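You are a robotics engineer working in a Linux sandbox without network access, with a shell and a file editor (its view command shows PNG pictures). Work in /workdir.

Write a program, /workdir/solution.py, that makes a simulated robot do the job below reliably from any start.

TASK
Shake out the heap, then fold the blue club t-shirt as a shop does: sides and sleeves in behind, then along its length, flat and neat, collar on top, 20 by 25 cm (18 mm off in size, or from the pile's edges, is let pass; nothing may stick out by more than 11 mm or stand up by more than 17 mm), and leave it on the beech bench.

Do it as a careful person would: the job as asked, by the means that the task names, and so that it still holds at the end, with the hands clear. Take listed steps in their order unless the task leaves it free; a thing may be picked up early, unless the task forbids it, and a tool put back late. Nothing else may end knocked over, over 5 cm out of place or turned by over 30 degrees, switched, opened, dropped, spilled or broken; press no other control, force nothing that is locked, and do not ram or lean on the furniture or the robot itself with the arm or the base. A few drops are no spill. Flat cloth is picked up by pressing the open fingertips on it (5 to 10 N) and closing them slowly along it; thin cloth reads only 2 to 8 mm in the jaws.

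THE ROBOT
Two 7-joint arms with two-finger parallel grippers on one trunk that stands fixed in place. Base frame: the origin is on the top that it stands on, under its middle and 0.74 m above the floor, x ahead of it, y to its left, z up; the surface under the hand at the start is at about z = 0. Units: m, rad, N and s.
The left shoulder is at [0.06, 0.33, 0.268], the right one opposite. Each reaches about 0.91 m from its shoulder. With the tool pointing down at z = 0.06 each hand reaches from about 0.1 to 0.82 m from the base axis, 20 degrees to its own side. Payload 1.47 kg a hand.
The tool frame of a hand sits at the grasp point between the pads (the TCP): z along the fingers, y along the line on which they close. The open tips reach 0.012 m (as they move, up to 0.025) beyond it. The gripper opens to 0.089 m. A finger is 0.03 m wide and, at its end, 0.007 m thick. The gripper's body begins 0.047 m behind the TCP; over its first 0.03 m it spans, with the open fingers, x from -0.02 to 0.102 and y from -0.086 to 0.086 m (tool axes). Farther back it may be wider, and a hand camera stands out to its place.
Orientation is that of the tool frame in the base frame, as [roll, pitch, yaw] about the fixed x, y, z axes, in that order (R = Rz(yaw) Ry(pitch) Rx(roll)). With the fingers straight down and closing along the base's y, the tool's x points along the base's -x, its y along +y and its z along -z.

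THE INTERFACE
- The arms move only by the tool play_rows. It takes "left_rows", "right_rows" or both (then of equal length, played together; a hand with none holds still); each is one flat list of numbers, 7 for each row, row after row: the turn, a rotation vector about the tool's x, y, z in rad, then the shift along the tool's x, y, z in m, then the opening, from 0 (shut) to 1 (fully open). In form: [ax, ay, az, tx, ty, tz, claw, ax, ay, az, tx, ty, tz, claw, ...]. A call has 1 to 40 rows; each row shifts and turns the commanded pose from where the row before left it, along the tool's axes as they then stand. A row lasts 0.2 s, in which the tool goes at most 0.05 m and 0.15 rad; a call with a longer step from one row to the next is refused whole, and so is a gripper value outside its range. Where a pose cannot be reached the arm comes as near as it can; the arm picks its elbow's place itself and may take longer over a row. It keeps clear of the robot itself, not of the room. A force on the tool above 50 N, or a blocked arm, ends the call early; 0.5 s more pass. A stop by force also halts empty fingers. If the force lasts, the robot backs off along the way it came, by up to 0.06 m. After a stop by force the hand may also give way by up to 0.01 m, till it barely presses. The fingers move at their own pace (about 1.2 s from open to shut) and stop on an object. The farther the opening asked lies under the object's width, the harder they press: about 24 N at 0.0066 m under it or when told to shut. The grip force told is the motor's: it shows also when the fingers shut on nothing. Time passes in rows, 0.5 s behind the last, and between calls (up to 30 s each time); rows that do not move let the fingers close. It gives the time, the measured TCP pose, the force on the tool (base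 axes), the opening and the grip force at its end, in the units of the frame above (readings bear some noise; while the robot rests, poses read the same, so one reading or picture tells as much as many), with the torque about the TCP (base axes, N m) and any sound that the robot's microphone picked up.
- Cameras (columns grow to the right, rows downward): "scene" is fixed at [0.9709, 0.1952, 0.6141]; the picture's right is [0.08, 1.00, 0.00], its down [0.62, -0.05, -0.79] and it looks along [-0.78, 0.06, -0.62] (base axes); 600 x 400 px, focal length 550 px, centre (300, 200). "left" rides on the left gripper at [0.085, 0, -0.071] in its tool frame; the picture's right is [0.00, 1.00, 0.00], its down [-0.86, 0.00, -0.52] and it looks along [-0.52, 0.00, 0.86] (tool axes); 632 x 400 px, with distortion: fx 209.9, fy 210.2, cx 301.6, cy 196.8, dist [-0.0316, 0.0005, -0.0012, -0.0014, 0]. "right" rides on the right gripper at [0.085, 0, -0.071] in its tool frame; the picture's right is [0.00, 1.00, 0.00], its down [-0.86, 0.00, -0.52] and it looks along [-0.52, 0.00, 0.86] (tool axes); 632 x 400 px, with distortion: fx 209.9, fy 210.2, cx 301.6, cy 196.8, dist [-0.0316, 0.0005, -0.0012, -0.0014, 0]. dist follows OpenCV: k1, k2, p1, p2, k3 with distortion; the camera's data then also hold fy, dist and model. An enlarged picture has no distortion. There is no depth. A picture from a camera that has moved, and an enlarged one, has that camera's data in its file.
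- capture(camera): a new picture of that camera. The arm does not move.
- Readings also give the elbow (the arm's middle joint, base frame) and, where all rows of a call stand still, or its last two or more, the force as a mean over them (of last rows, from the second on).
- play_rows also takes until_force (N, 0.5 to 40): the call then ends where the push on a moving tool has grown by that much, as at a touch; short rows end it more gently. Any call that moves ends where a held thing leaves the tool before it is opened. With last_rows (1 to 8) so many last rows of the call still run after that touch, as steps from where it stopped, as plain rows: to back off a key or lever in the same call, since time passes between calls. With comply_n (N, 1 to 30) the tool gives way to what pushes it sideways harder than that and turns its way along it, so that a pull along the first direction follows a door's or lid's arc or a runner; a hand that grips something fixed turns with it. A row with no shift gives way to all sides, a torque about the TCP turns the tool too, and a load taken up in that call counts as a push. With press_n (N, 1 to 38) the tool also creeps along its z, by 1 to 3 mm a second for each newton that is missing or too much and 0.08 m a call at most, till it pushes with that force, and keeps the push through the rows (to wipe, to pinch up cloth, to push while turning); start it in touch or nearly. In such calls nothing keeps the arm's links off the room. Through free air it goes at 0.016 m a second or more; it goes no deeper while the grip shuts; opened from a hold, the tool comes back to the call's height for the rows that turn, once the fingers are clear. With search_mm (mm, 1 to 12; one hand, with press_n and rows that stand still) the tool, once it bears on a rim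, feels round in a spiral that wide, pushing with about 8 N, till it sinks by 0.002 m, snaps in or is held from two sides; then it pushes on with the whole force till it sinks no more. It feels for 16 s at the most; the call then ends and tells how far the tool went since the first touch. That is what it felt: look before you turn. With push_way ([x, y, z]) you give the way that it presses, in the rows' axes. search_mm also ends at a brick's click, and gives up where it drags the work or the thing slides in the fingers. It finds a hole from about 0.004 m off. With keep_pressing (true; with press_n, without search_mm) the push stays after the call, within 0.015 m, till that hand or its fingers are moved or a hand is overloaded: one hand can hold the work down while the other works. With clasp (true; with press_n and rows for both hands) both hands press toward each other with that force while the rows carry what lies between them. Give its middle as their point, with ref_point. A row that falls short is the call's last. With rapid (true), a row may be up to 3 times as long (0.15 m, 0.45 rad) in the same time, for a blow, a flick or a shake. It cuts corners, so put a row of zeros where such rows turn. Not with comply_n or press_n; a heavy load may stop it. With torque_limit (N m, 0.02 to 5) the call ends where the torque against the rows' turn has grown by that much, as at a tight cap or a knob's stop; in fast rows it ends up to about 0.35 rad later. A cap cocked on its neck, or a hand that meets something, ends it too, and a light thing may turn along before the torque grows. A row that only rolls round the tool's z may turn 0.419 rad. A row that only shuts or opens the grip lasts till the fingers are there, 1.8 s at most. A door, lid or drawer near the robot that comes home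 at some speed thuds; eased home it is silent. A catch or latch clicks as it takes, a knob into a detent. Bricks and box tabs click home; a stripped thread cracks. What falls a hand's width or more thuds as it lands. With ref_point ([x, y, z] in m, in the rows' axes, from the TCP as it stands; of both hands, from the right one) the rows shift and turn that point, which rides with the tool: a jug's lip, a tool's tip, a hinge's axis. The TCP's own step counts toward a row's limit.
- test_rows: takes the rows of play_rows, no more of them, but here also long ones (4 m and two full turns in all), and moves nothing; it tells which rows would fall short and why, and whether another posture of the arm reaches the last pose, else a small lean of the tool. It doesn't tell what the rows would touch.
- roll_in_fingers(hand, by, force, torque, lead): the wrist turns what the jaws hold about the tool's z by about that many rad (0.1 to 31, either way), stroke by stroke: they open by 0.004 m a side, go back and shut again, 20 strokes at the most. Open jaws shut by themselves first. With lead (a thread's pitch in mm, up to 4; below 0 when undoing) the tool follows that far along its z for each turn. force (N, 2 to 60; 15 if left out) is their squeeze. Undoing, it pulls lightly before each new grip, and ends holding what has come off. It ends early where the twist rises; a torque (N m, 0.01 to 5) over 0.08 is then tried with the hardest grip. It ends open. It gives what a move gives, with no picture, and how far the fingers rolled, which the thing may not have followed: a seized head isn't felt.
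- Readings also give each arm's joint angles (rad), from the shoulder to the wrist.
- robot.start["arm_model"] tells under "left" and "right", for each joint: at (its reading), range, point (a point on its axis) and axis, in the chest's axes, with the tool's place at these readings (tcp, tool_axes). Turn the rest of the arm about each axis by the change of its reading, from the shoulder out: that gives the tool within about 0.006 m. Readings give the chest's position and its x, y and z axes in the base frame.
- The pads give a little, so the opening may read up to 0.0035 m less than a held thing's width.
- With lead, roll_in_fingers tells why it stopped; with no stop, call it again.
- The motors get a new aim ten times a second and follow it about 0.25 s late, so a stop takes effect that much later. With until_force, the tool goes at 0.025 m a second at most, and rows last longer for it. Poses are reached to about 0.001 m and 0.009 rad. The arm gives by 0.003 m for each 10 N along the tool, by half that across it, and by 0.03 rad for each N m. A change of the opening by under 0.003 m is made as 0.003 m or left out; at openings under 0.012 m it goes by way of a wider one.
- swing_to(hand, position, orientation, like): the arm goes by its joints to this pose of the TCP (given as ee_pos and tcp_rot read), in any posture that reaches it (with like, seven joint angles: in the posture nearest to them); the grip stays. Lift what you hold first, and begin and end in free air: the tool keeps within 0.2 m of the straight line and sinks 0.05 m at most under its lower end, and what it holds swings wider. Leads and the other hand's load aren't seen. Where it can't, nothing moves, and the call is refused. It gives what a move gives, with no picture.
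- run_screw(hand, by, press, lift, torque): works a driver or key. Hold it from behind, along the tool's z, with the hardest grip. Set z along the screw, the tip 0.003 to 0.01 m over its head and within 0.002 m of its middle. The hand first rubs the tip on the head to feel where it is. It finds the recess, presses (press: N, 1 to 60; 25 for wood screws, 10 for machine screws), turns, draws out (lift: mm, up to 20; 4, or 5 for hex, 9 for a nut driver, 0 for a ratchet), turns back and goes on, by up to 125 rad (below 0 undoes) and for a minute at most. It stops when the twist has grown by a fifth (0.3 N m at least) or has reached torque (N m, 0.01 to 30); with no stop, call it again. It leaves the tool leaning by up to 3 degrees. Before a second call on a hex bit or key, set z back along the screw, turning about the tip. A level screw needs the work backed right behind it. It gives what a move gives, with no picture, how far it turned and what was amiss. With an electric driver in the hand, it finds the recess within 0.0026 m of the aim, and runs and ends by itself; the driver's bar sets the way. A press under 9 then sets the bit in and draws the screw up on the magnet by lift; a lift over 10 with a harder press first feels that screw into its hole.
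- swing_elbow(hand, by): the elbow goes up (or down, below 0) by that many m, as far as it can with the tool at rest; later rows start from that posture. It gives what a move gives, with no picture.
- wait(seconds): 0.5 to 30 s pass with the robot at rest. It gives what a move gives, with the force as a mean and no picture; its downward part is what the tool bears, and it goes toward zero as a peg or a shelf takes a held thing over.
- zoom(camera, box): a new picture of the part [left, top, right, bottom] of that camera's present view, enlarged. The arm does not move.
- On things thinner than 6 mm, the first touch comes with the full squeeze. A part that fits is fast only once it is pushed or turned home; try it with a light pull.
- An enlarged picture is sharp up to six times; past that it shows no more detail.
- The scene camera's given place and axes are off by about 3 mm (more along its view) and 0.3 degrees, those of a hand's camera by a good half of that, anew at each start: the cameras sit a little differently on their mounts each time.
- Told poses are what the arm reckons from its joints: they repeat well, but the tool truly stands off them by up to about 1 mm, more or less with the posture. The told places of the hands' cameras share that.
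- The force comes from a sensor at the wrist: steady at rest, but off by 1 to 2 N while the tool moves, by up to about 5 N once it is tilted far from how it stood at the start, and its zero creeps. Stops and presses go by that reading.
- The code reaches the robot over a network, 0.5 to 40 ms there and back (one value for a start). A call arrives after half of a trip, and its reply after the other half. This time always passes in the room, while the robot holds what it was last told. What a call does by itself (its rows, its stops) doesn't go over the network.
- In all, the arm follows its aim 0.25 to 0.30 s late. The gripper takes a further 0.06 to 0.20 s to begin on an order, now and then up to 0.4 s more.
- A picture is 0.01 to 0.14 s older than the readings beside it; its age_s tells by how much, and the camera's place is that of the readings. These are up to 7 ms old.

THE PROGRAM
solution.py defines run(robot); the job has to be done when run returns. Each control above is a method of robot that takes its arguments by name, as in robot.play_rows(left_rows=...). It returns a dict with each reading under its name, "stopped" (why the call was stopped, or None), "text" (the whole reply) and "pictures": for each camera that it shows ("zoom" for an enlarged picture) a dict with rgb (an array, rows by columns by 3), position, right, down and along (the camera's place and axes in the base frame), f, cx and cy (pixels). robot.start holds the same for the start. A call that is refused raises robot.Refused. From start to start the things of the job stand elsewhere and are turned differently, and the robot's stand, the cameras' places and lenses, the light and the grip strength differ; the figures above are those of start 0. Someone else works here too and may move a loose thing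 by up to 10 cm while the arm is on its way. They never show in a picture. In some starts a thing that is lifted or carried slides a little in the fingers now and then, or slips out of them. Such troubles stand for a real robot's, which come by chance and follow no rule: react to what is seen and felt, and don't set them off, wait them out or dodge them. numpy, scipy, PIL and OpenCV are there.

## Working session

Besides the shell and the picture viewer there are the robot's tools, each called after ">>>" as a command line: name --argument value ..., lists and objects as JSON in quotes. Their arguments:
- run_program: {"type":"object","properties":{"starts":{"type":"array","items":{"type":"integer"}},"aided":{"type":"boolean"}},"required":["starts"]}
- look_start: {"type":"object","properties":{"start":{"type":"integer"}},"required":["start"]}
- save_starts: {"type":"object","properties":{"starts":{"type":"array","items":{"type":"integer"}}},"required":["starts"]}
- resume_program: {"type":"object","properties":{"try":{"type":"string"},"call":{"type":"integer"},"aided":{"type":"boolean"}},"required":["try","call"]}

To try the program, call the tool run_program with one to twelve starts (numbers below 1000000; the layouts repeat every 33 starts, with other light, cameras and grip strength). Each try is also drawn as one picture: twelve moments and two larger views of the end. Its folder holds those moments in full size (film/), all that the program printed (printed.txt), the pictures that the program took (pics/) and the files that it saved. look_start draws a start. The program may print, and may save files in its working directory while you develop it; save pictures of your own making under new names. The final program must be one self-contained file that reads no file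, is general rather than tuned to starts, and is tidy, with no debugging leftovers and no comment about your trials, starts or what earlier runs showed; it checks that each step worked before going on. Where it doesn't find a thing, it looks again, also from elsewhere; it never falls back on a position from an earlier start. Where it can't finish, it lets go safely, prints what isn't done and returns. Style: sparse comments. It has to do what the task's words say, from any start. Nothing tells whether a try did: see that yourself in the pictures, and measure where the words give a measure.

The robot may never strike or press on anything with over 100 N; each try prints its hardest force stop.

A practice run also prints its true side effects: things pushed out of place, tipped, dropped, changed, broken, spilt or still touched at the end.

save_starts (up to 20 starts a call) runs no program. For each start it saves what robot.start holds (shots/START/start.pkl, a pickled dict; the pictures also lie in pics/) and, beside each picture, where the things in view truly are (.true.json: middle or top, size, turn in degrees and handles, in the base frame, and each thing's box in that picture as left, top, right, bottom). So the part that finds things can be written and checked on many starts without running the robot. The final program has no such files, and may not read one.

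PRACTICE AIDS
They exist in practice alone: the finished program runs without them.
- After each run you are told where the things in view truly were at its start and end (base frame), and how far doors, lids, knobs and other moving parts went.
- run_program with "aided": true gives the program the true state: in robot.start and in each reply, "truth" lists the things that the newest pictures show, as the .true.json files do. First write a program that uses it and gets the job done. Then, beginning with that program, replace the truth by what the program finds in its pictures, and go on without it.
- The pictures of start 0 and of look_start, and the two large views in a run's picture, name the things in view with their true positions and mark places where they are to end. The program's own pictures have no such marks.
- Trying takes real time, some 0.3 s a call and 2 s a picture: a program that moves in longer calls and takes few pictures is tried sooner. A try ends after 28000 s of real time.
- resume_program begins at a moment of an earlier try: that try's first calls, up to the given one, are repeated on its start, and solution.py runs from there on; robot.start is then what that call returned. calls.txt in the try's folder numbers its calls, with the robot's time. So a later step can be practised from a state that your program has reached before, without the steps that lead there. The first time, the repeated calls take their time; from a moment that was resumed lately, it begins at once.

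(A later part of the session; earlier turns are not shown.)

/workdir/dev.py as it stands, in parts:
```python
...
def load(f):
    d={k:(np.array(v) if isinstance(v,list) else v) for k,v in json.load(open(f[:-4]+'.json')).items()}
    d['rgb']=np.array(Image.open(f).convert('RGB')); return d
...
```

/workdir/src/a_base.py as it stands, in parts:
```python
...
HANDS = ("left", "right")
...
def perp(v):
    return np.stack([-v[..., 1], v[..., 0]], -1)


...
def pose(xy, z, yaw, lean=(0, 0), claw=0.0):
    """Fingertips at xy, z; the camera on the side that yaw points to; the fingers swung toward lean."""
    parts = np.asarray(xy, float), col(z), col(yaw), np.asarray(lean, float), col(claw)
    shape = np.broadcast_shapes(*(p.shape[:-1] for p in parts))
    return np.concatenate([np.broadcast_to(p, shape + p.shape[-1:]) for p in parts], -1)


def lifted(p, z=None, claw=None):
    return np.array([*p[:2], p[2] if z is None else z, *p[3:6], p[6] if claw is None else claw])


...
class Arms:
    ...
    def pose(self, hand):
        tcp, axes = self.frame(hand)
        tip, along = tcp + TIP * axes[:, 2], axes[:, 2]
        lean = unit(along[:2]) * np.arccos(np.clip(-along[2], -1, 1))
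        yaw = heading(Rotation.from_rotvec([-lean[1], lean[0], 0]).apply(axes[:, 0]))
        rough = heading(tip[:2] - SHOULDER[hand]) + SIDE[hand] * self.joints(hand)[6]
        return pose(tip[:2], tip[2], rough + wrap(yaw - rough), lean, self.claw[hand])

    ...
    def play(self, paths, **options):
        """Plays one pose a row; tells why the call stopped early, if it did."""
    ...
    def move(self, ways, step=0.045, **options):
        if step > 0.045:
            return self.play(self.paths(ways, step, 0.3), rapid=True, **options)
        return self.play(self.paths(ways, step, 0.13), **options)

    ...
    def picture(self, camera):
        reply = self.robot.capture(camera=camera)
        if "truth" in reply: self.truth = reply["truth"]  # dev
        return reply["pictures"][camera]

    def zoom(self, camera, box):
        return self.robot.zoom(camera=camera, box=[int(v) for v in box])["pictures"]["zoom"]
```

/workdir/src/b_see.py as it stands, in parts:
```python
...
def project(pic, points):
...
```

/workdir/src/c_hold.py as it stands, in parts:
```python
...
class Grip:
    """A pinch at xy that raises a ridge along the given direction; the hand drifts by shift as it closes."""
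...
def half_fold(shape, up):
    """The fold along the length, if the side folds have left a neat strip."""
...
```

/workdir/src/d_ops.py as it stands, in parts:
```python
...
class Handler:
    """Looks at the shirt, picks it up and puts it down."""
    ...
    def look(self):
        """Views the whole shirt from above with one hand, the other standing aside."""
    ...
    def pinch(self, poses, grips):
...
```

View /workdir/pics/m.png

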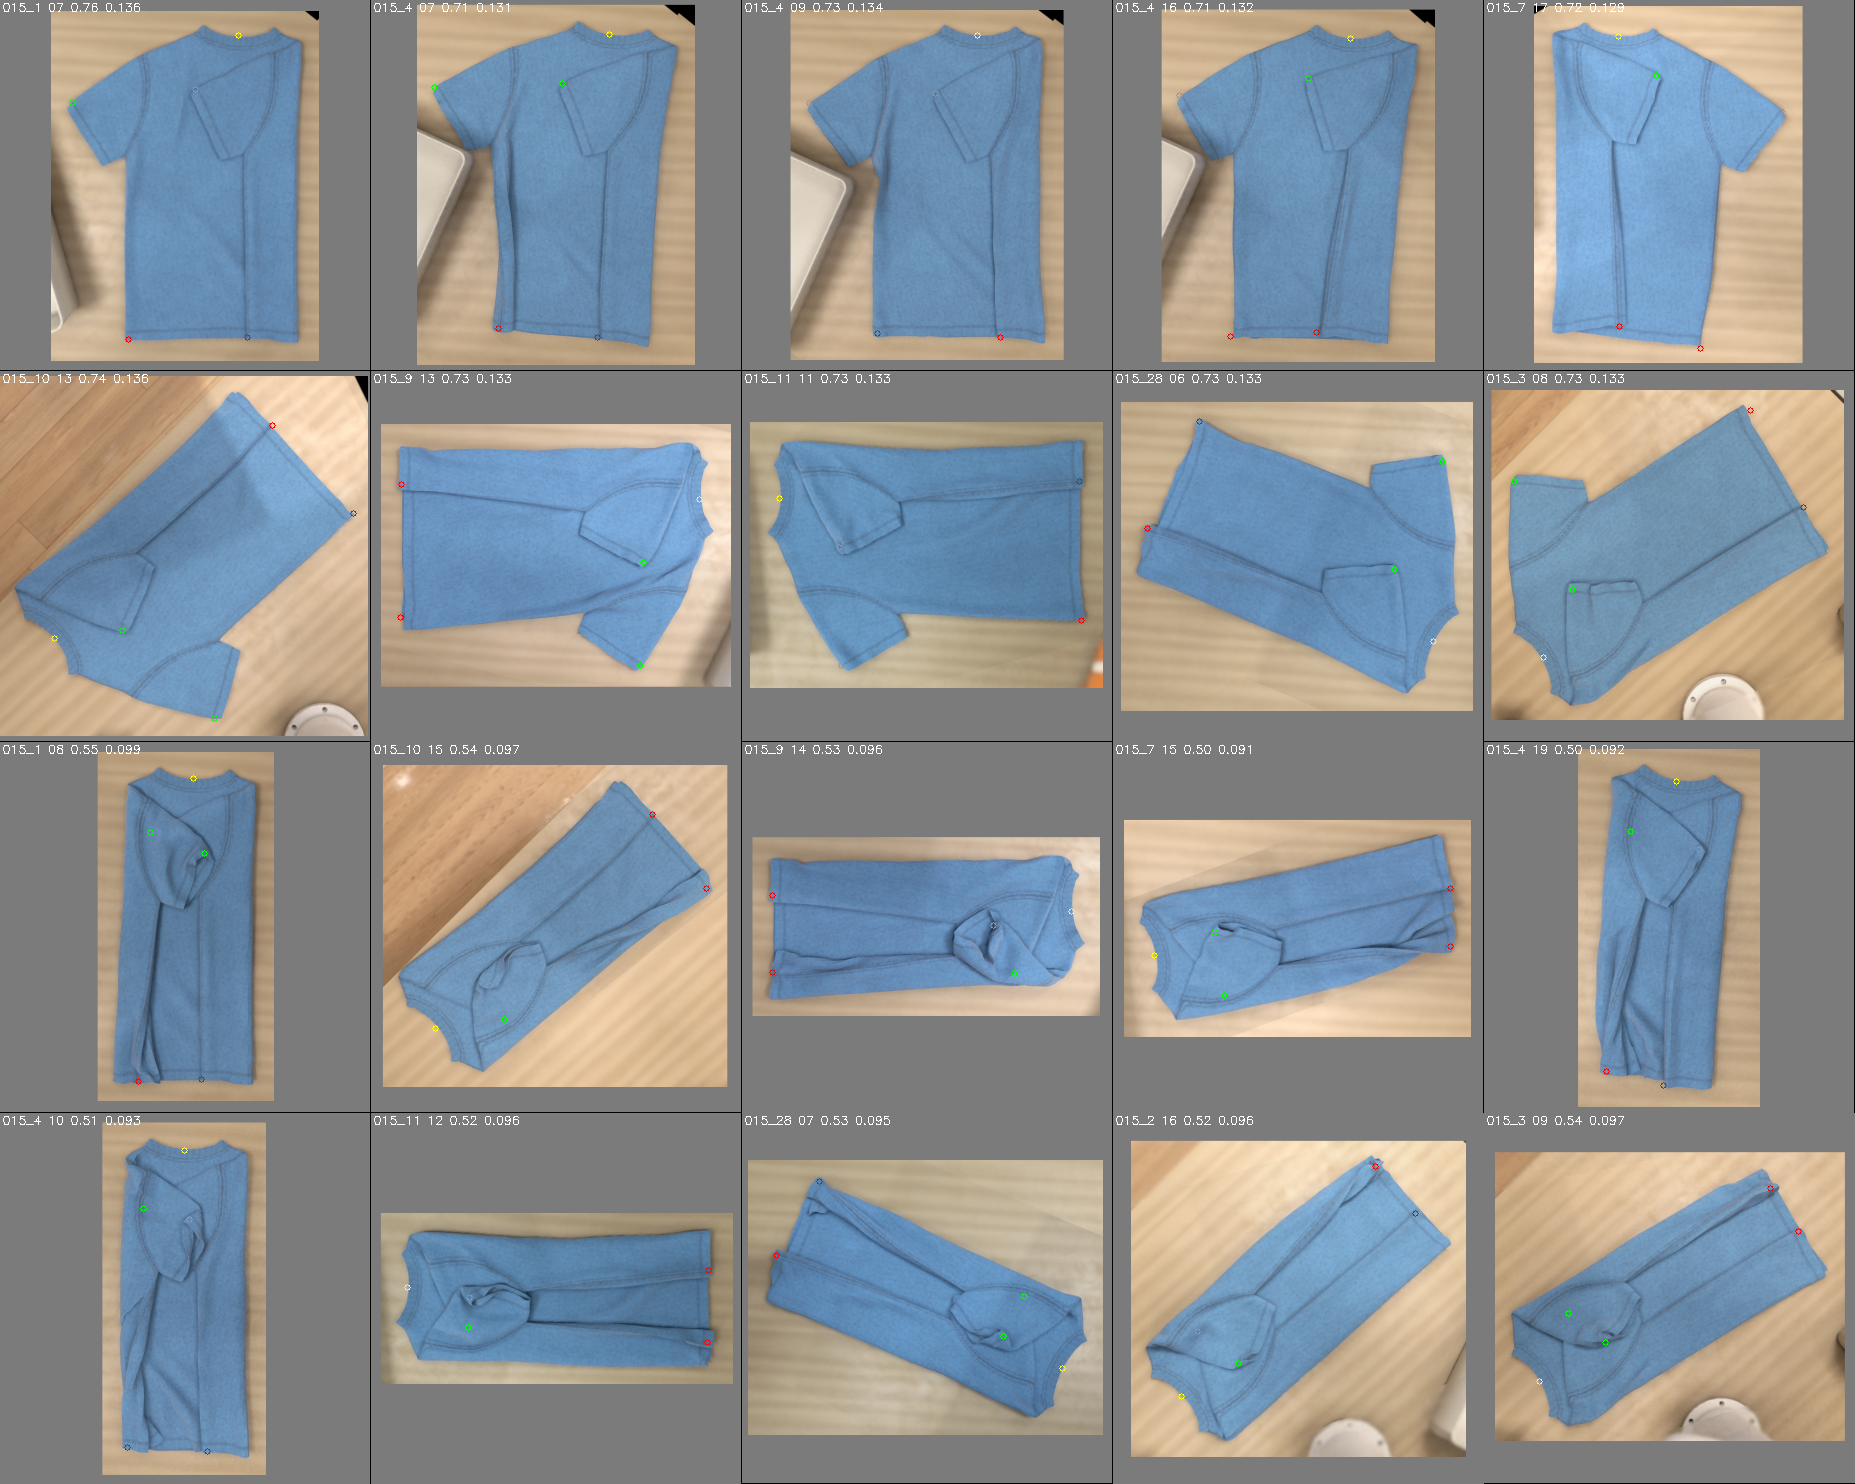

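```bash
cd /workdir
grep -n -A16 "FIRST" runs/015_start1/log.txt | head -18 | cut -c1-400; sed -n 222,262p runs/015_start1/calls.txt; cat runs/015_start1/pics/233_scene.json; python - <<'E'
import pickle
T=pickle.load(open('/workdir/runs/015_start1/look07.pkl','rb'))[2]
print(T)
E
```

```text
202:[1808] FIRST 0.926 0.004 [-0.09, -0.096] 0.008 [0.266, 0.364]
203-[1808]   try second 0.0 [0.574, 0.162, 0.008, -0.01, 0.0, -0.0, 0.247] [0.571, -0.099, 0.018, -0.01, 0.0, -0.0, 0.0] [0.23, 0.076, 0.008, -0.01, 0.0, -0.0, 0.247] [0.229, -0.005, 0.012, -0.01, 0.0, -0.0, 0.0]
204-[1810]    swing 333.7 l [0.574, 0.162, 0.159, -0.012, -0.002, -0.004, 1.0] [0.3, 0.3, -0.0, 1.8, 0.0, 1.0, 0.3] 
205-[1814]    swing 336.2 r [0.23, 0.077, 0.159, -0.007, 0.0, 0.002, 1.0] [1.0, -0.0, 0.1, 2.2, 0.0, 1.0, 1.2] 
206-[1817]    play 338.0 1 {} l [0.574, 0.162, 0.16] 0.022 [0.1, -0.4, 0.0] [0.3, 0.3, -0.0, 1.8, 0.0, 1.0, 0.3] 0.18 r [0.23, 0.076, 0.159] 0.022 [-0.9, 0.1, -0.1] [1.0, -0.0, 0.1, 2.2, 0.0, 1.0, 1.2] 0.07 
207-[1822]    play 339.4 4 {} l [0.574, 0.163, 0.008] 0.022 [0.2, -0.2, 0.0] [0.3, 0.5, -0.0, 1.9, 0.0, 0.7, 0.3] 0.24 r [0.229, 0.075, 0.008] 0.022 [-0.6, -0.6, -0.4] [1.1, 0.3, 0.0, 2.4, -0.0, 0.5, 1.2] 0.11 
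208-[1847]    play 341.8 6 {'press_n': 7} r [0.231, 0.066, 0.002] 0.003 [-1.2, 1.5, 4.7] [1.1, 0.3, 0.0, 2.4, -0.0, 0.5, 1.2] 0.11 l [0.575, 0.152, 0.003] 0.003 [-0.5, 1.1, 6.2] [0.3, 0.5, -0.0, 1.9, -0.0, 0.7, 0.3] 0.24 
209-[1894]    play 345.6 16 {} l [0.57, -0.099, 0.014] 0.002 [0.5, -0.5, 0.3] [0.7, 0.9, 0.1, 1.2, -0.1, 1.0, 0.7] 0.27 r [0.228, -0.008, 0.009] 0.002 [-0.7, 0.0, -0.1] [1.1, 0.1, 0.0, 2.6, -0.0, 0.5, 1.1] 0.09 
210-[1924]    play 348.3 9 {} l [0.569, -0.139, 0.16] 0.044 [0.3, 0.0, 0.4] [0.7, 0.7, 0.1, 1.1, -0.0, 1.2, 0.8] 0.24 r [0.228, -0.048, 0.16] 0.044 [-0.9, 0.0, 0.0] [1.0, -0.4, -0.0, 2.6, -0.0, 1.0, 1.1] 0.03 
211-[1924] DID second 348.3 {'nip': 0.022, 'lip': 0.006, 'wipe': 0.04, 'high': 0, 'loose': 0.4, 'wipe1': 0.025}
212-[1929]    swing 350.6 l [0.408, 0.419, 0.33, 0.249, 0.005, 0.001, 0.5] [-0.2, -0.4, -0.0, 2.1, -0.0, 1.5, 0.0] 
213-[1932]    swing 352.6 r [0.425, -0.115, 0.51, 0.532, 0.218, 0.132, 0.5] [0.5, -0.2, 0.0, 1.5, 0.0, 1.7, -0.0] 
214-[1934]    play 354.2 1 {} l [0.409, 0.419, 0.33] 0.089 [0.4, -0.8, 0.1] [-0.2, -0.4, -0.0, 2.1, 0.0, 1.5, 0.0] -0.0 r [0.426, -0.115, 0.51] 0.089 [-0.7, 0.2, -0.3] [0.5, -0.2, 0.0, 1.5, 0.0, 1.7, -0.0] 0.05 
215-[1940] LOOK 8 354.2 right area 0.099 [{}, {'top_z': 0.028, 'own_corners': [[0.215, -0.098, 0.011], [0.212, 0.001, 0.014], [0.57, -0.102, 0.022], [0.602, -0.018, 0.008]], 'lies_open': 0.55, 'neck': [0.687, -0.085, 0.002]}, {'centre': [0.368, 0.315, 0.043]}]
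216-[1942]   tub check 0.48292533 0.48292533 [0.0, 0.0]
217-[1944]   expected 0.497 0.0 False
218-[1944] STRIP [0.209, 0.481] [0.004, 0.004, 0.006, 0.011] 0.989 [[-0.108, 0.11], [-0.105, 0.106], [-0.103, 0.104], [-0.101, 0.101], [-0.1, 0.103]]
222 377.7 s play_rows
223 380.6 s swing_to
224 383.9 s swing_to
225 385.5 s play_rows
226 385.6 s capture
227 385.6 s zoom
228 385.6 s zoom
229 385.8 s capture
230 386.3 s capture
231 386.4 s zoom
232 390.7 s swing_to
233 392.6 s swing_to
234 394.0 s play_rows
235 394.0 s test_rows
236 395.4 s play_rows
237 397.5 s play_rows
238 402.0 s play_rows
239 406.6 s play_rows
240 409.1 s play_rows
241 410.6 s swing_to
242 414.3 s swing_to
243 415.6 s play_rows
244 415.7 s capture
245 415.7 s zoom
246 415.9 s capture
247 419.6 s swing_to
248 422.1 s swing_to
249 423.7 s play_rows
250 423.7 s test_rows
251 425.1 s play_rows
252 427.3 s play_rows
253 431.7 s play_rows
254 436.3 s play_rows
255 438.9 s play_rows
256 441.2 s swing_to
257 444.8 s swing_to
258 446.4 s play_rows
259 446.4 s capture
260 446.5 s zoom
261 446.5 s zoom
262 446.6 s zoom
{"position": [0.6577, -0.5011, 0.8102], "right": [0.5845, 0.8114, 0.0], "down": [0.5189, -0.3738, -0.7688], "along": [-0.6238, 0.4494, -0.6395], "f": 549.5, "cx": 300.0, "cy": 200.0, "age_s": 0.023}[{'name': 'beech bench', 'top': [0.352, -0.135, 0.0], 'size': [1.28, 0.85], 'yaw': 90.0}, {'name': 'blue club t-shirt', 'centre': [0.467, -0.049, 0.004], 'corners': [[0.21, 0.091, 0.011], [0.21, -0.179, 0.01], [0.679, -0.176, 0.011], [0.582, 0.176, 0.002]], 'top_z': 0.019, 'own_corners': [[0.214, -0.099, 0.011], [0.211, 0.087, 0.002], [0.582, 0.176, 0.002], [0.602, -0.018, 0.01]], 'lies_open': 0.76, 'neck': [0.687, -0.085, 0.002]}, {'name': 'landing pad', 'centre': [0.307, -0.563, 0.024], 'corners': [[0.223,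 -0.498, 0.013], [0.331, -0.675, 0.038], [0.436, -0.666, 0.015], [0.267, -0.454, 0.001]], 'top_z': 0.09, 'own_corners': [[0.316, -0.569, 0.001], [0.233, -0.475, 0.01], [0.296, -0.512, 0.09], [0.411, -0.677, 0.001]], 'lies_open': 0.19}]
```

```bash
cd /workdir && grep -n -E "^[0-9]+ 33[0-9]\.[0-9] s" runs/015_start1/calls.txt | tail -8; cat > exp1.py <<'E'


class Stub:
    tub = None
    def tub_moved(self, pics): return False


def snap(arms, xy, half=(60, 40)):
    pic = SCENE[0] if SCENE else arms.picture("scene")
    SCENE[:] = [pic]
    c = np.clip(project(pic, np.r_[xy, 0.02]), half, (600 - half[0], 400 - half[1]))
    arms.zoom("scene", [*(c - half), *(c + half)])
SCENE = []


def flip_test(H, edges, toward, yaws, nip, lip, carry, letgo, watch):
    """carry/letgo: per hand lists of (t, z, tilt, claw)"""
    arms = H.arms
    def at(h, t, z, tilt, claw): return pose(edges[h] + t * toward, z, yaws[h], -tilt * toward, claw)
    grips = {h: Grip(edges[h] + (lip + nip / 2) * toward, perp(toward), nip / 2 * toward, claw=nip / 0.089) for h in HANDS}
    arms.play({h: [lifted(arms.pose(h), claw=nip / 0.089)] for h in HANDS})
    H.pinch({h: at(h, lip + nip / 2, 0.008, 0, nip / 0.089) for h in HANDS}, grips)
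    for stage, step in [(carry, 0.03), *letgo]:
        arms.move({h: [at(h, *w) for w in stage[h]] for h in HANDS}, step)
        if watch is not None: snap(arms, watch)
        [arms.picture(h) for h in HANDS]


def arc(F, t0, z, tilt, r=0.007):
    R = F - t0
    e = F + r + np.sqrt(max((R - 2.14 * r) ** 2 - (z - 2 * r) ** 2, 0))
    return [(t0 + 0.4 * R, 0.45 * R + 0.004, 0, 0), (F, 0.85 * R + 0.004, tilt / 2, 0), (F + 0.6 * (e - F), 0.5 * R + z / 2, tilt, 0), (e, z, tilt, 0)], e


def run(robot):
    H = Handler(robot); H.bench = Stub()
    edges = {"left": np.array([0.574, 0.179]), "right": np.array([0.23, 0.093])}
    toward = np.array([-0.01, -1.0])
    F = {"left": 0.155, "right": 0.072}
    nip, lip, tilt = 0.03, 0.004, 0.55
    Z = {"left": 0.034, "right": 0.022}
    A = {h: arc(F[h], nip + lip, Z[h], tilt) for h in HANDS}
    letgo = [({h: [(A[h][1], Z[h], tilt, 0.22)] for h in HANDS}, 0.03),
             ({h: [(A[h][1] + 0.05, Z[h] + 0.008, tilt, 0.22), (A[h][1] + 0.06, 0.16, 0, 0.22)] for h in HANDS}, 0.025)]
    flip_test(H, edges, toward, dict.fromkeys(HANDS, -0.01), nip, lip, {h: A[h][0] for h in HANDS}, letgo, np.array([0.24, 0.0]))
    H.spot = np.array([0.45, -0.08])
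    shape = H.look()
    half_fold(shape, np.array([1.0, 0]))
E
cat > bexp.sh <<'E'
#!/bin/sh
cd /workdir && cat src/a_base.py src/b_see.py src/b_tee.py src/c_plan.py src/c_hold.py src/d_ops.py $1 > solution.py && python -c "import ast;ast.parse(open('solution.py').read())"
E
chmod +x bexp.sh; ./bexp.sh exp1.py
```

```text
177:177 331.5 s capture
178:178 332.1 s capture
179:179 332.1 s zoom
180:180 333.7 s swing_to
181:181 336.2 s swing_to
182:182 338.0 s play_rows
183:183 338.0 s test_rows
184:184 339.4 s play_rows
```

>>> resume_program --try "015_start1" --call 181 --aided true

```text
start 1: the program crashed; ended at 334 s after 4 calls; force stops 0; side effects: club tee is still touched; picture: runs/016_start1/film.png
truly, at the start (base frame, m): beech bench top [0.352, -0.135, 0.0], turned 90.0 degrees; blue club t-shirt middle [0.108, -0.142, 0.03], its own corners (two of the hem, then the upper outer ends) [[0.186, -0.126, 0.002], [0.105, -0.111, 0.005], [0.08, -0.06, 0.001], [0.197, -0.197, 0.001]], the middle of its top edge [0.009, -0.164, 0.009], 17% lying open; landing pad middle [0.307, -0.563, 0.024], its own corners [[0.316, -0.569, 0.001], [0.233, -0.475, 0.01], [0.296, -0.512, 0.09], [0.411, -0.677, 0.001]], 19% lying open; shirt tub middle [0.368, 0.315, 0.043], turned -163.0 degrees
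truly, at the end (base frame, m): beech bench top [0.352, -0.135, 0.0], turned 90.0 degrees; blue club t-shirt middle [0.464, -0.072, 0.01], its own corners (two of the hem, then the upper outer ends) [[0.213, -0.112, 0.017], [0.207, 0.003, 0.028], [0.57, -0.03, 0.066], [0.595, -0.024, 0.011]], the middle of its top edge [0.683, -0.082, 0.002], 56% lying open; shirt tub middle [0.368, 0.315, 0.043], turned -163.0 degrees
Traceback (most recent call last):
  File "solution.py", line 1415, in run
    flip_test(H, edges, toward, dict.fromkeys(HANDS, -0.01), nip, lip, {h: A[h][0] for h in HANDS}, letgo, np.array([0.24, 0.0]))
    ~~~~~~~~~^^^^^^^^^^^^^^^^^^^^^^^^^^^^^^^^^^^^^^^^^^^^^^^^^^^^^^^^^^^^^^^^^^^^^^^^^^^^^^^^^^^^^^^^^^^^^^^^^^^^^^^^^^^^^^^^^^^^
  File "solution.py", line 1394, in flip_test
    arms.move({h: [at(h, *w) for w in stage[h]] for h in HANDS}, step)
    ~~~~~~~~~^^^^^^^^^^^^^^^^^^^^^^^^^^^^^^^^^^^^^^^^^^^^^^^^^^^^^^^^^
  File "solution.py", line 174, in move
    return self.play(self.paths(ways, step, 0.13), **options)
           ~~~~~~~~~^^^^^^^^^^^^^^^^^^^^^^^^^^^^^^^^^^^^^^^^^
  File "solution.py", line 152, in play
    raise Trouble("a hand fell short")
<run_path>.Trouble: a hand fell short
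```

```bash
cd /workdir; cut -c1-330 runs/016_start1/log.txt; ls runs/016_start1/pics; cat runs/016_start1/calls.txt | tail -8
```

```text
[1009]    play 327.0 1 {} l [0.574, 0.162, 0.16] 0.029 [0.2, -0.4, 0.0] [0.3, 0.3, -0.0, 1.8, 0.0, 1.0, 0.3] 0.18 r [0.23, 0.076, 0.16] 0.03 [-0.7, 0.0, -0.4] [1.1, -0.0, 0.1, 2.2, 0.0, 1.0, 1.2] 0.07 
[1014]    play 328.5 4 {} l [0.573, 0.161, 0.008] 0.029 [0.2, -0.5, 0.0] [0.3, 0.5, -0.0, 1.9, 0.0, 0.7, 0.3] 0.24 r [0.229, 0.073, 0.008] 0.03 [-1.3, 0.1, -0.1] [1.1, 0.3, 0.0, 2.4, -0.0, 0.5, 1.2] 0.11 
[1037]    play 331.1 7 {'press_n': 7} l [0.576, 0.146, 0.003] 0.003 [-0.4, 1.6, 6.7] [0.4, 0.5, -0.0, 1.9, -0.0, 0.7, 0.3] 0.24 r [0.231, 0.06, 0.002] 0.003 [-0.5, 0.1, 5.4] [1.1, 0.2, 0.0, 2.4, -0.0, 0.5, 1.2] 0.11 
[1064]    play 333.7 12 {} l [0.569, -0.039, 0.077] 0.002 [0.6, -0.6, -0.4] [0.8, 1.3, -0.1, 0.4, -0.3, 1.8, 0.7] 0.27 r [0.229, 0.002, 0.027] 0.003 [-1.0, 0.3, 0.0] [1.1, -0.0, 0.0, 2.7, 1.9, 0.2, -0.7] 0.08 
[1064]    !! ['left hand out of reach, approached as far as the arm can: row 9 (row 9: the arm is stretched; short by 0.006 m and 0.017 rad)']
178 321.1 s capture
179 321.1 s zoom
180 322.7 s swing_to
181 325.2 s swing_to
182 327.0 s play_rows
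183 328.5 s play_rows
184 331.1 s play_rows
185 333.7 s play_rowsls: cannot access 'runs/016_start1/pics': No such file or directory
```

```bash
cd /workdir; ls; wc -l src/*
```

```text
__pycache__
bexp.sh
build.sh
c1.py
dev.py
exp1.py
k1.py
lay.py
lib.py
mock.py
mont.py
old
pics
runs
shots
solution.py
src
start0
t_big.py
t_brk.py
t_clear.py
t_fit.py
t_fit2.py
t_flip.py
t_looks.py
t_map.py
t_map2.py
t_mock.py
t_mock5.py
t_opt.py
t_plan.py
t_rec.py
t_seq.py
t_site.py
t_sites.py
t_tub.py
  225 src/a_base.py
  299 src/b_see.py
  102 src/b_tee.py
  281 src/c_hold.py
  188 src/c_plan.py
  275 src/d_ops.py
   32 src/e1.py
   84 src/e2.py
   50 src/e3.py
   30 src/e4.py
  131 src/e5.py
  195 src/e_main.py
   37 src/kin.py
   90 src/lib0.py
   31 src/vis0.py
 2050 total
```

```bash
cd /workdir; cat src/a_base.py
```

```text
import pickle, time  # dev
import itertools
from collections import namedtuple
from functools import lru_cache

import cv2
import numpy as np
from scipy import ndimage
from scipy.spatial.transform import Rotation

HANDS = ("left", "right")
SIDE = {"left": 1, "right": -1}
SHOULDER = {h: np.array([0.06, 0.33 * s]) for h, s in SIDE.items()}
SHOULDER_Z = 0.268
TIP = 0.025          # shut fingertips beyond the TCP
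ARM = 0.625          # longest comfortable span from shoulder to wrist
WRIST_TURN = 2.85    # most yaw of a hand from its arm's heading
CLEAR_Z = 0.16       # fingertip height for travel
UP = np.array([0.0, 0.0, 1.0])
LOG, T0 = open("log.txt", "a"), time.time()  # dev
def note(*a): print(f"[{time.time() - T0:.0f}]", *[np.round(x, 3).tolist() if isinstance(x, (np.ndarray, float)) else x for x in a], file=LOG, flush=True)  # dev


class Trouble(Exception):
    """A step went wrong in a way that a fresh look may mend."""


class Stuck(Exception):
    """The job cannot go on."""


def norm(v):
    return np.linalg.norm(v, axis=-1)


def col(v):
    return np.asarray(v, float)[..., None]


def unit(v):
    return v / col(norm(v) + 1e-12)


def heading(v):
    return np.arctan2(v[..., 1], v[..., 0])


def way(angle):
    return np.stack([np.cos(angle), np.sin(angle)], -1)


def perp(v):
    return np.stack([-v[..., 1], v[..., 0]], -1)


def dot(a, b):
    return (a * b).sum(-1)


def wrap(angle):
    return (angle + np.pi) % (2 * np.pi) - np.pi


def over(value, limit):
    return np.maximum(value - limit, 0)


def pose(xy, z, yaw, lean=(0, 0), claw=0.0):
    """Fingertips at xy, z; the camera on the side that yaw points to; the fingers swung toward lean."""
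    parts = np.asarray(xy, float), col(z), col(yaw), np.asarray(lean, float), col(claw)
    shape = np.broadcast_shapes(*(p.shape[:-1] for p in parts))
    return np.concatenate([np.broadcast_to(p, shape + p.shape[-1:]) for p in parts], -1)


def lifted(p, z=None, claw=None):
    return np.array([*p[:2], p[2] if z is None else z, *p[3:6], p[6] if claw is None else claw])


def tool(p):
    turn = Rotation.from_rotvec([p[5], -p[4], 0]) * Rotation.from_rotvec(UP * p[3])
    axes = turn.as_matrix() * [1, -1, -1]
    return p[:3] - TIP * axes[:, 2], axes


@lru_cache(None)
def easy_tilts(z):
    """For each centimetre of reach, the least outward tilt at which an arm is neither stretched nor cramped."""
    tilts = np.array(sorted(np.arange(-0.5, 1.21, 0.02), key=abs))
    reach = col(np.arange(100) / 100) - 0.272 * np.sin(tilts) - 0.076 * np.cos(tilts)
    height = z + 0.272 * np.cos(tilts) - 0.076 * np.sin(tilts) - SHOULDER_Z
    return tilts[np.argmin(over(np.hypot(reach, height), ARM - 0.015) + over(0.26, reach), 1)]


def airborne(hand, xy, z, yaw=0.0):
    out = xy - SHOULDER[hand]
    tilt = np.interp(100 * norm(out), np.arange(100), easy_tilts(round(float(z), 2)))
    return pose(xy, z, yaw, unit(out) * col(tilt))


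def other(hand):
    return HANDS[hand == "left"]


class Arms:
    def __init__(self, robot):
        self.robot = robot
        self.state = robot.start
        self.claw = {h: min(self.gap(h) / 0.089, 1.0) for h in HANDS}

    def gap(self, hand):
        return self.state[hand + "_finger_gap"]

    def force(self, hand):
        return np.array(self.state[hand + "_force"])

    def joints(self, hand):
        return np.array(self.state[hand + "_joint angles"])

    def frame(self, hand):
        return (np.array(self.state[hand + "_ee_pos"]),
                Rotation.from_euler("xyz", self.state[hand + "_tcp_rot"]).as_matrix())

    def pose(self, hand):
        tcp, axes = self.frame(hand)
        tip, along = tcp + TIP * axes[:, 2], axes[:, 2]
        lean = unit(along[:2]) * np.arccos(np.clip(-along[2], -1, 1))
        yaw = heading(Rotation.from_rotvec([-lean[1], lean[0], 0]).apply(axes[:, 0]))
        rough = heading(tip[:2] - SHOULDER[hand]) + SIDE[hand] * self.joints(hand)[6]
        return pose(tip[:2], tip[2], rough + wrap(yaw - rough), lean, self.claw[hand])

    def rows(self, hand, path):
        tcp, axes = self.frame(hand)
        rows = []
        for p in path:
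            to, turned = tool(p)
            rows += [*Rotation.from_matrix(axes.T @ turned).as_rotvec(), *(axes.T @ (to - tcp)), p[6]]
            tcp, axes = to, turned
        return [float(v) for v in rows]

    def play(self, paths, **options):
        """Plays one pose a row; tells why the call stopped early, if it did."""
        count = len(next(iter(paths.values())))
        for first in range(0, count, 40):
            part = {h: path[first:first + 40] for h, path in paths.items()}
            self.state = self.robot.play_rows(**{h + "_rows": self.rows(h, p) for h, p in part.items()}, **options)
            self.claw.update({h: p[-1][6] for h, p in part.items()})
            note("   play", self.state["clock"], count, options, *[x for h in paths for x in (h[0], self.pose(h)[:3], self.gap(h), self.force(h), self.joints(h).round(1), round(self.state[h + '_elbow'][0], 2))], self.state["stopped"] or "")  # dev
            if "out of reach" in self.state["text"]:
                note("   !!", [l for l in self.state["text"].split("\n") if "out of reach" in l])  # dev
                if any(norm(self.pose(h)[:3] - p[-1][:3]) > 0.012 or abs(self.pose(h)[3] - p[-1][3]) > 0.2
                       for h, p in part.items()):
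                    raise Trouble("a hand fell short")
            if self.state["stopped"]:
                if "until_force" not in options or "limit" in self.state["stopped"] or "blocked" in self.state["stopped"]:
                    raise Trouble(self.state["stopped"])
                return self.state["stopped"]

    def paths(self, ways, step, turn):
        """Cuts equally many waypoints for each hand into rows."""
        points = {h: [self.pose(h), *w] for h, w in ways.items()}
        paths = {h: [] for h in ways}
        for i in range(len(next(iter(ways.values())))):
            legs = {h: p[i + 1] - p[i] for h, p in points.items()}
            count = max(max(norm(d[:3]) / step, (abs(d[3]) + norm(d[4:6])) / turn) for d in legs.values())
            count = max(1, int(np.ceil(count)))
            for h, leg in legs.items():
                paths[h] += [lifted(points[h][i] + leg * k / count, claw=points[h][i + 1][6])
                             for k in range(1, count + 1)]
        return paths

    def move(self, ways, step=0.045, **options):
        if step > 0.045:
            return self.play(self.paths(ways, step, 0.3), rapid=True, **options)
        return self.play(self.paths(ways, step, 0.13), **options)

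    def can(self, ways):
        paths = self.paths(ways, 0.15, 0.7)
        try:
            reply = self.robot.test_rows(**{h + "_rows": self.rows(h, p) for h, p in paths.items()})
        except self.robot.Refused as refusal:
            note("   test refused", str(refusal))  # dev
            return False
        if "fall short" in reply["text"]: note("   test:", reply["text"])  # dev
        return "would fall short" not in reply["text"]

    def swing(self, hand, p):
        """Goes by the joints, ending with the elbow over the arm's own line; False if the robot refuses."""
        now, joints = self.pose(hand), self.joints(hand)
        if norm(now[:3] - p[:3]) < 0.004 and norm(now[3:6] - p[3:6]) < 0.03 and abs(joints[2]) < 0.5:
            return True
        tcp, axes = tool(p)
        out = heading(p[:2] - SHOULDER[hand])
        like = np.array([-SIDE[hand] * out, -0.3, 0, 1.9, 0, 1.3, SIDE[hand] * (p[3] - out)])
        try:
            self.state = self.robot.swing_to(hand=hand, position=tcp.tolist(), like=like.tolist(),
                                             orientation=Rotation.from_matrix(axes).as_euler("xyz").tolist())
        except self.robot.Refused as refusal:
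            note("   swing refused", hand, p, str(refusal))  # dev
            return False
        note("   swing", self.state["clock"], hand[0], self.pose(hand), self.joints(hand).round(1), self.state["stopped"] or "")  # dev
        if self.state["stopped"]:
            raise Trouble(self.state["stopped"])
        return True

    def travel(self, goals):
        """Takes the hands through free air to their goals, whichever can go first."""
        waiting = [h for h, p in goals.items() if not self.swing(h, p)]
        if waiting and (len(waiting) == len(goals) or not self.swing(waiting[0], goals[waiting[0]])):
            return False
        claws = {h: [lifted(self.pose(h), claw=p[6])] for h, p in goals.items() if abs(p[6] - self.claw[h]) > 0.05}
        if claws:
            self.play(claws)
        return True

    def open_hands(self):
        self.state = self.robot.play_rows(**{h + "_rows": [0, 0, 0, 0, 0, 0, 0.5] for h in HANDS})
        self.claw = dict.fromkeys(HANDS, 0.5)

    def picture(self, camera):
        reply = self.robot.capture(camera=camera)
        if "truth" in reply: self.truth = reply["truth"]  # dev
        return reply["pictures"][camera]

    def zoom(self, camera, box):
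        return self.robot.zoom(camera=camera, box=[int(v) for v in box])["pictures"]["zoom"]
```

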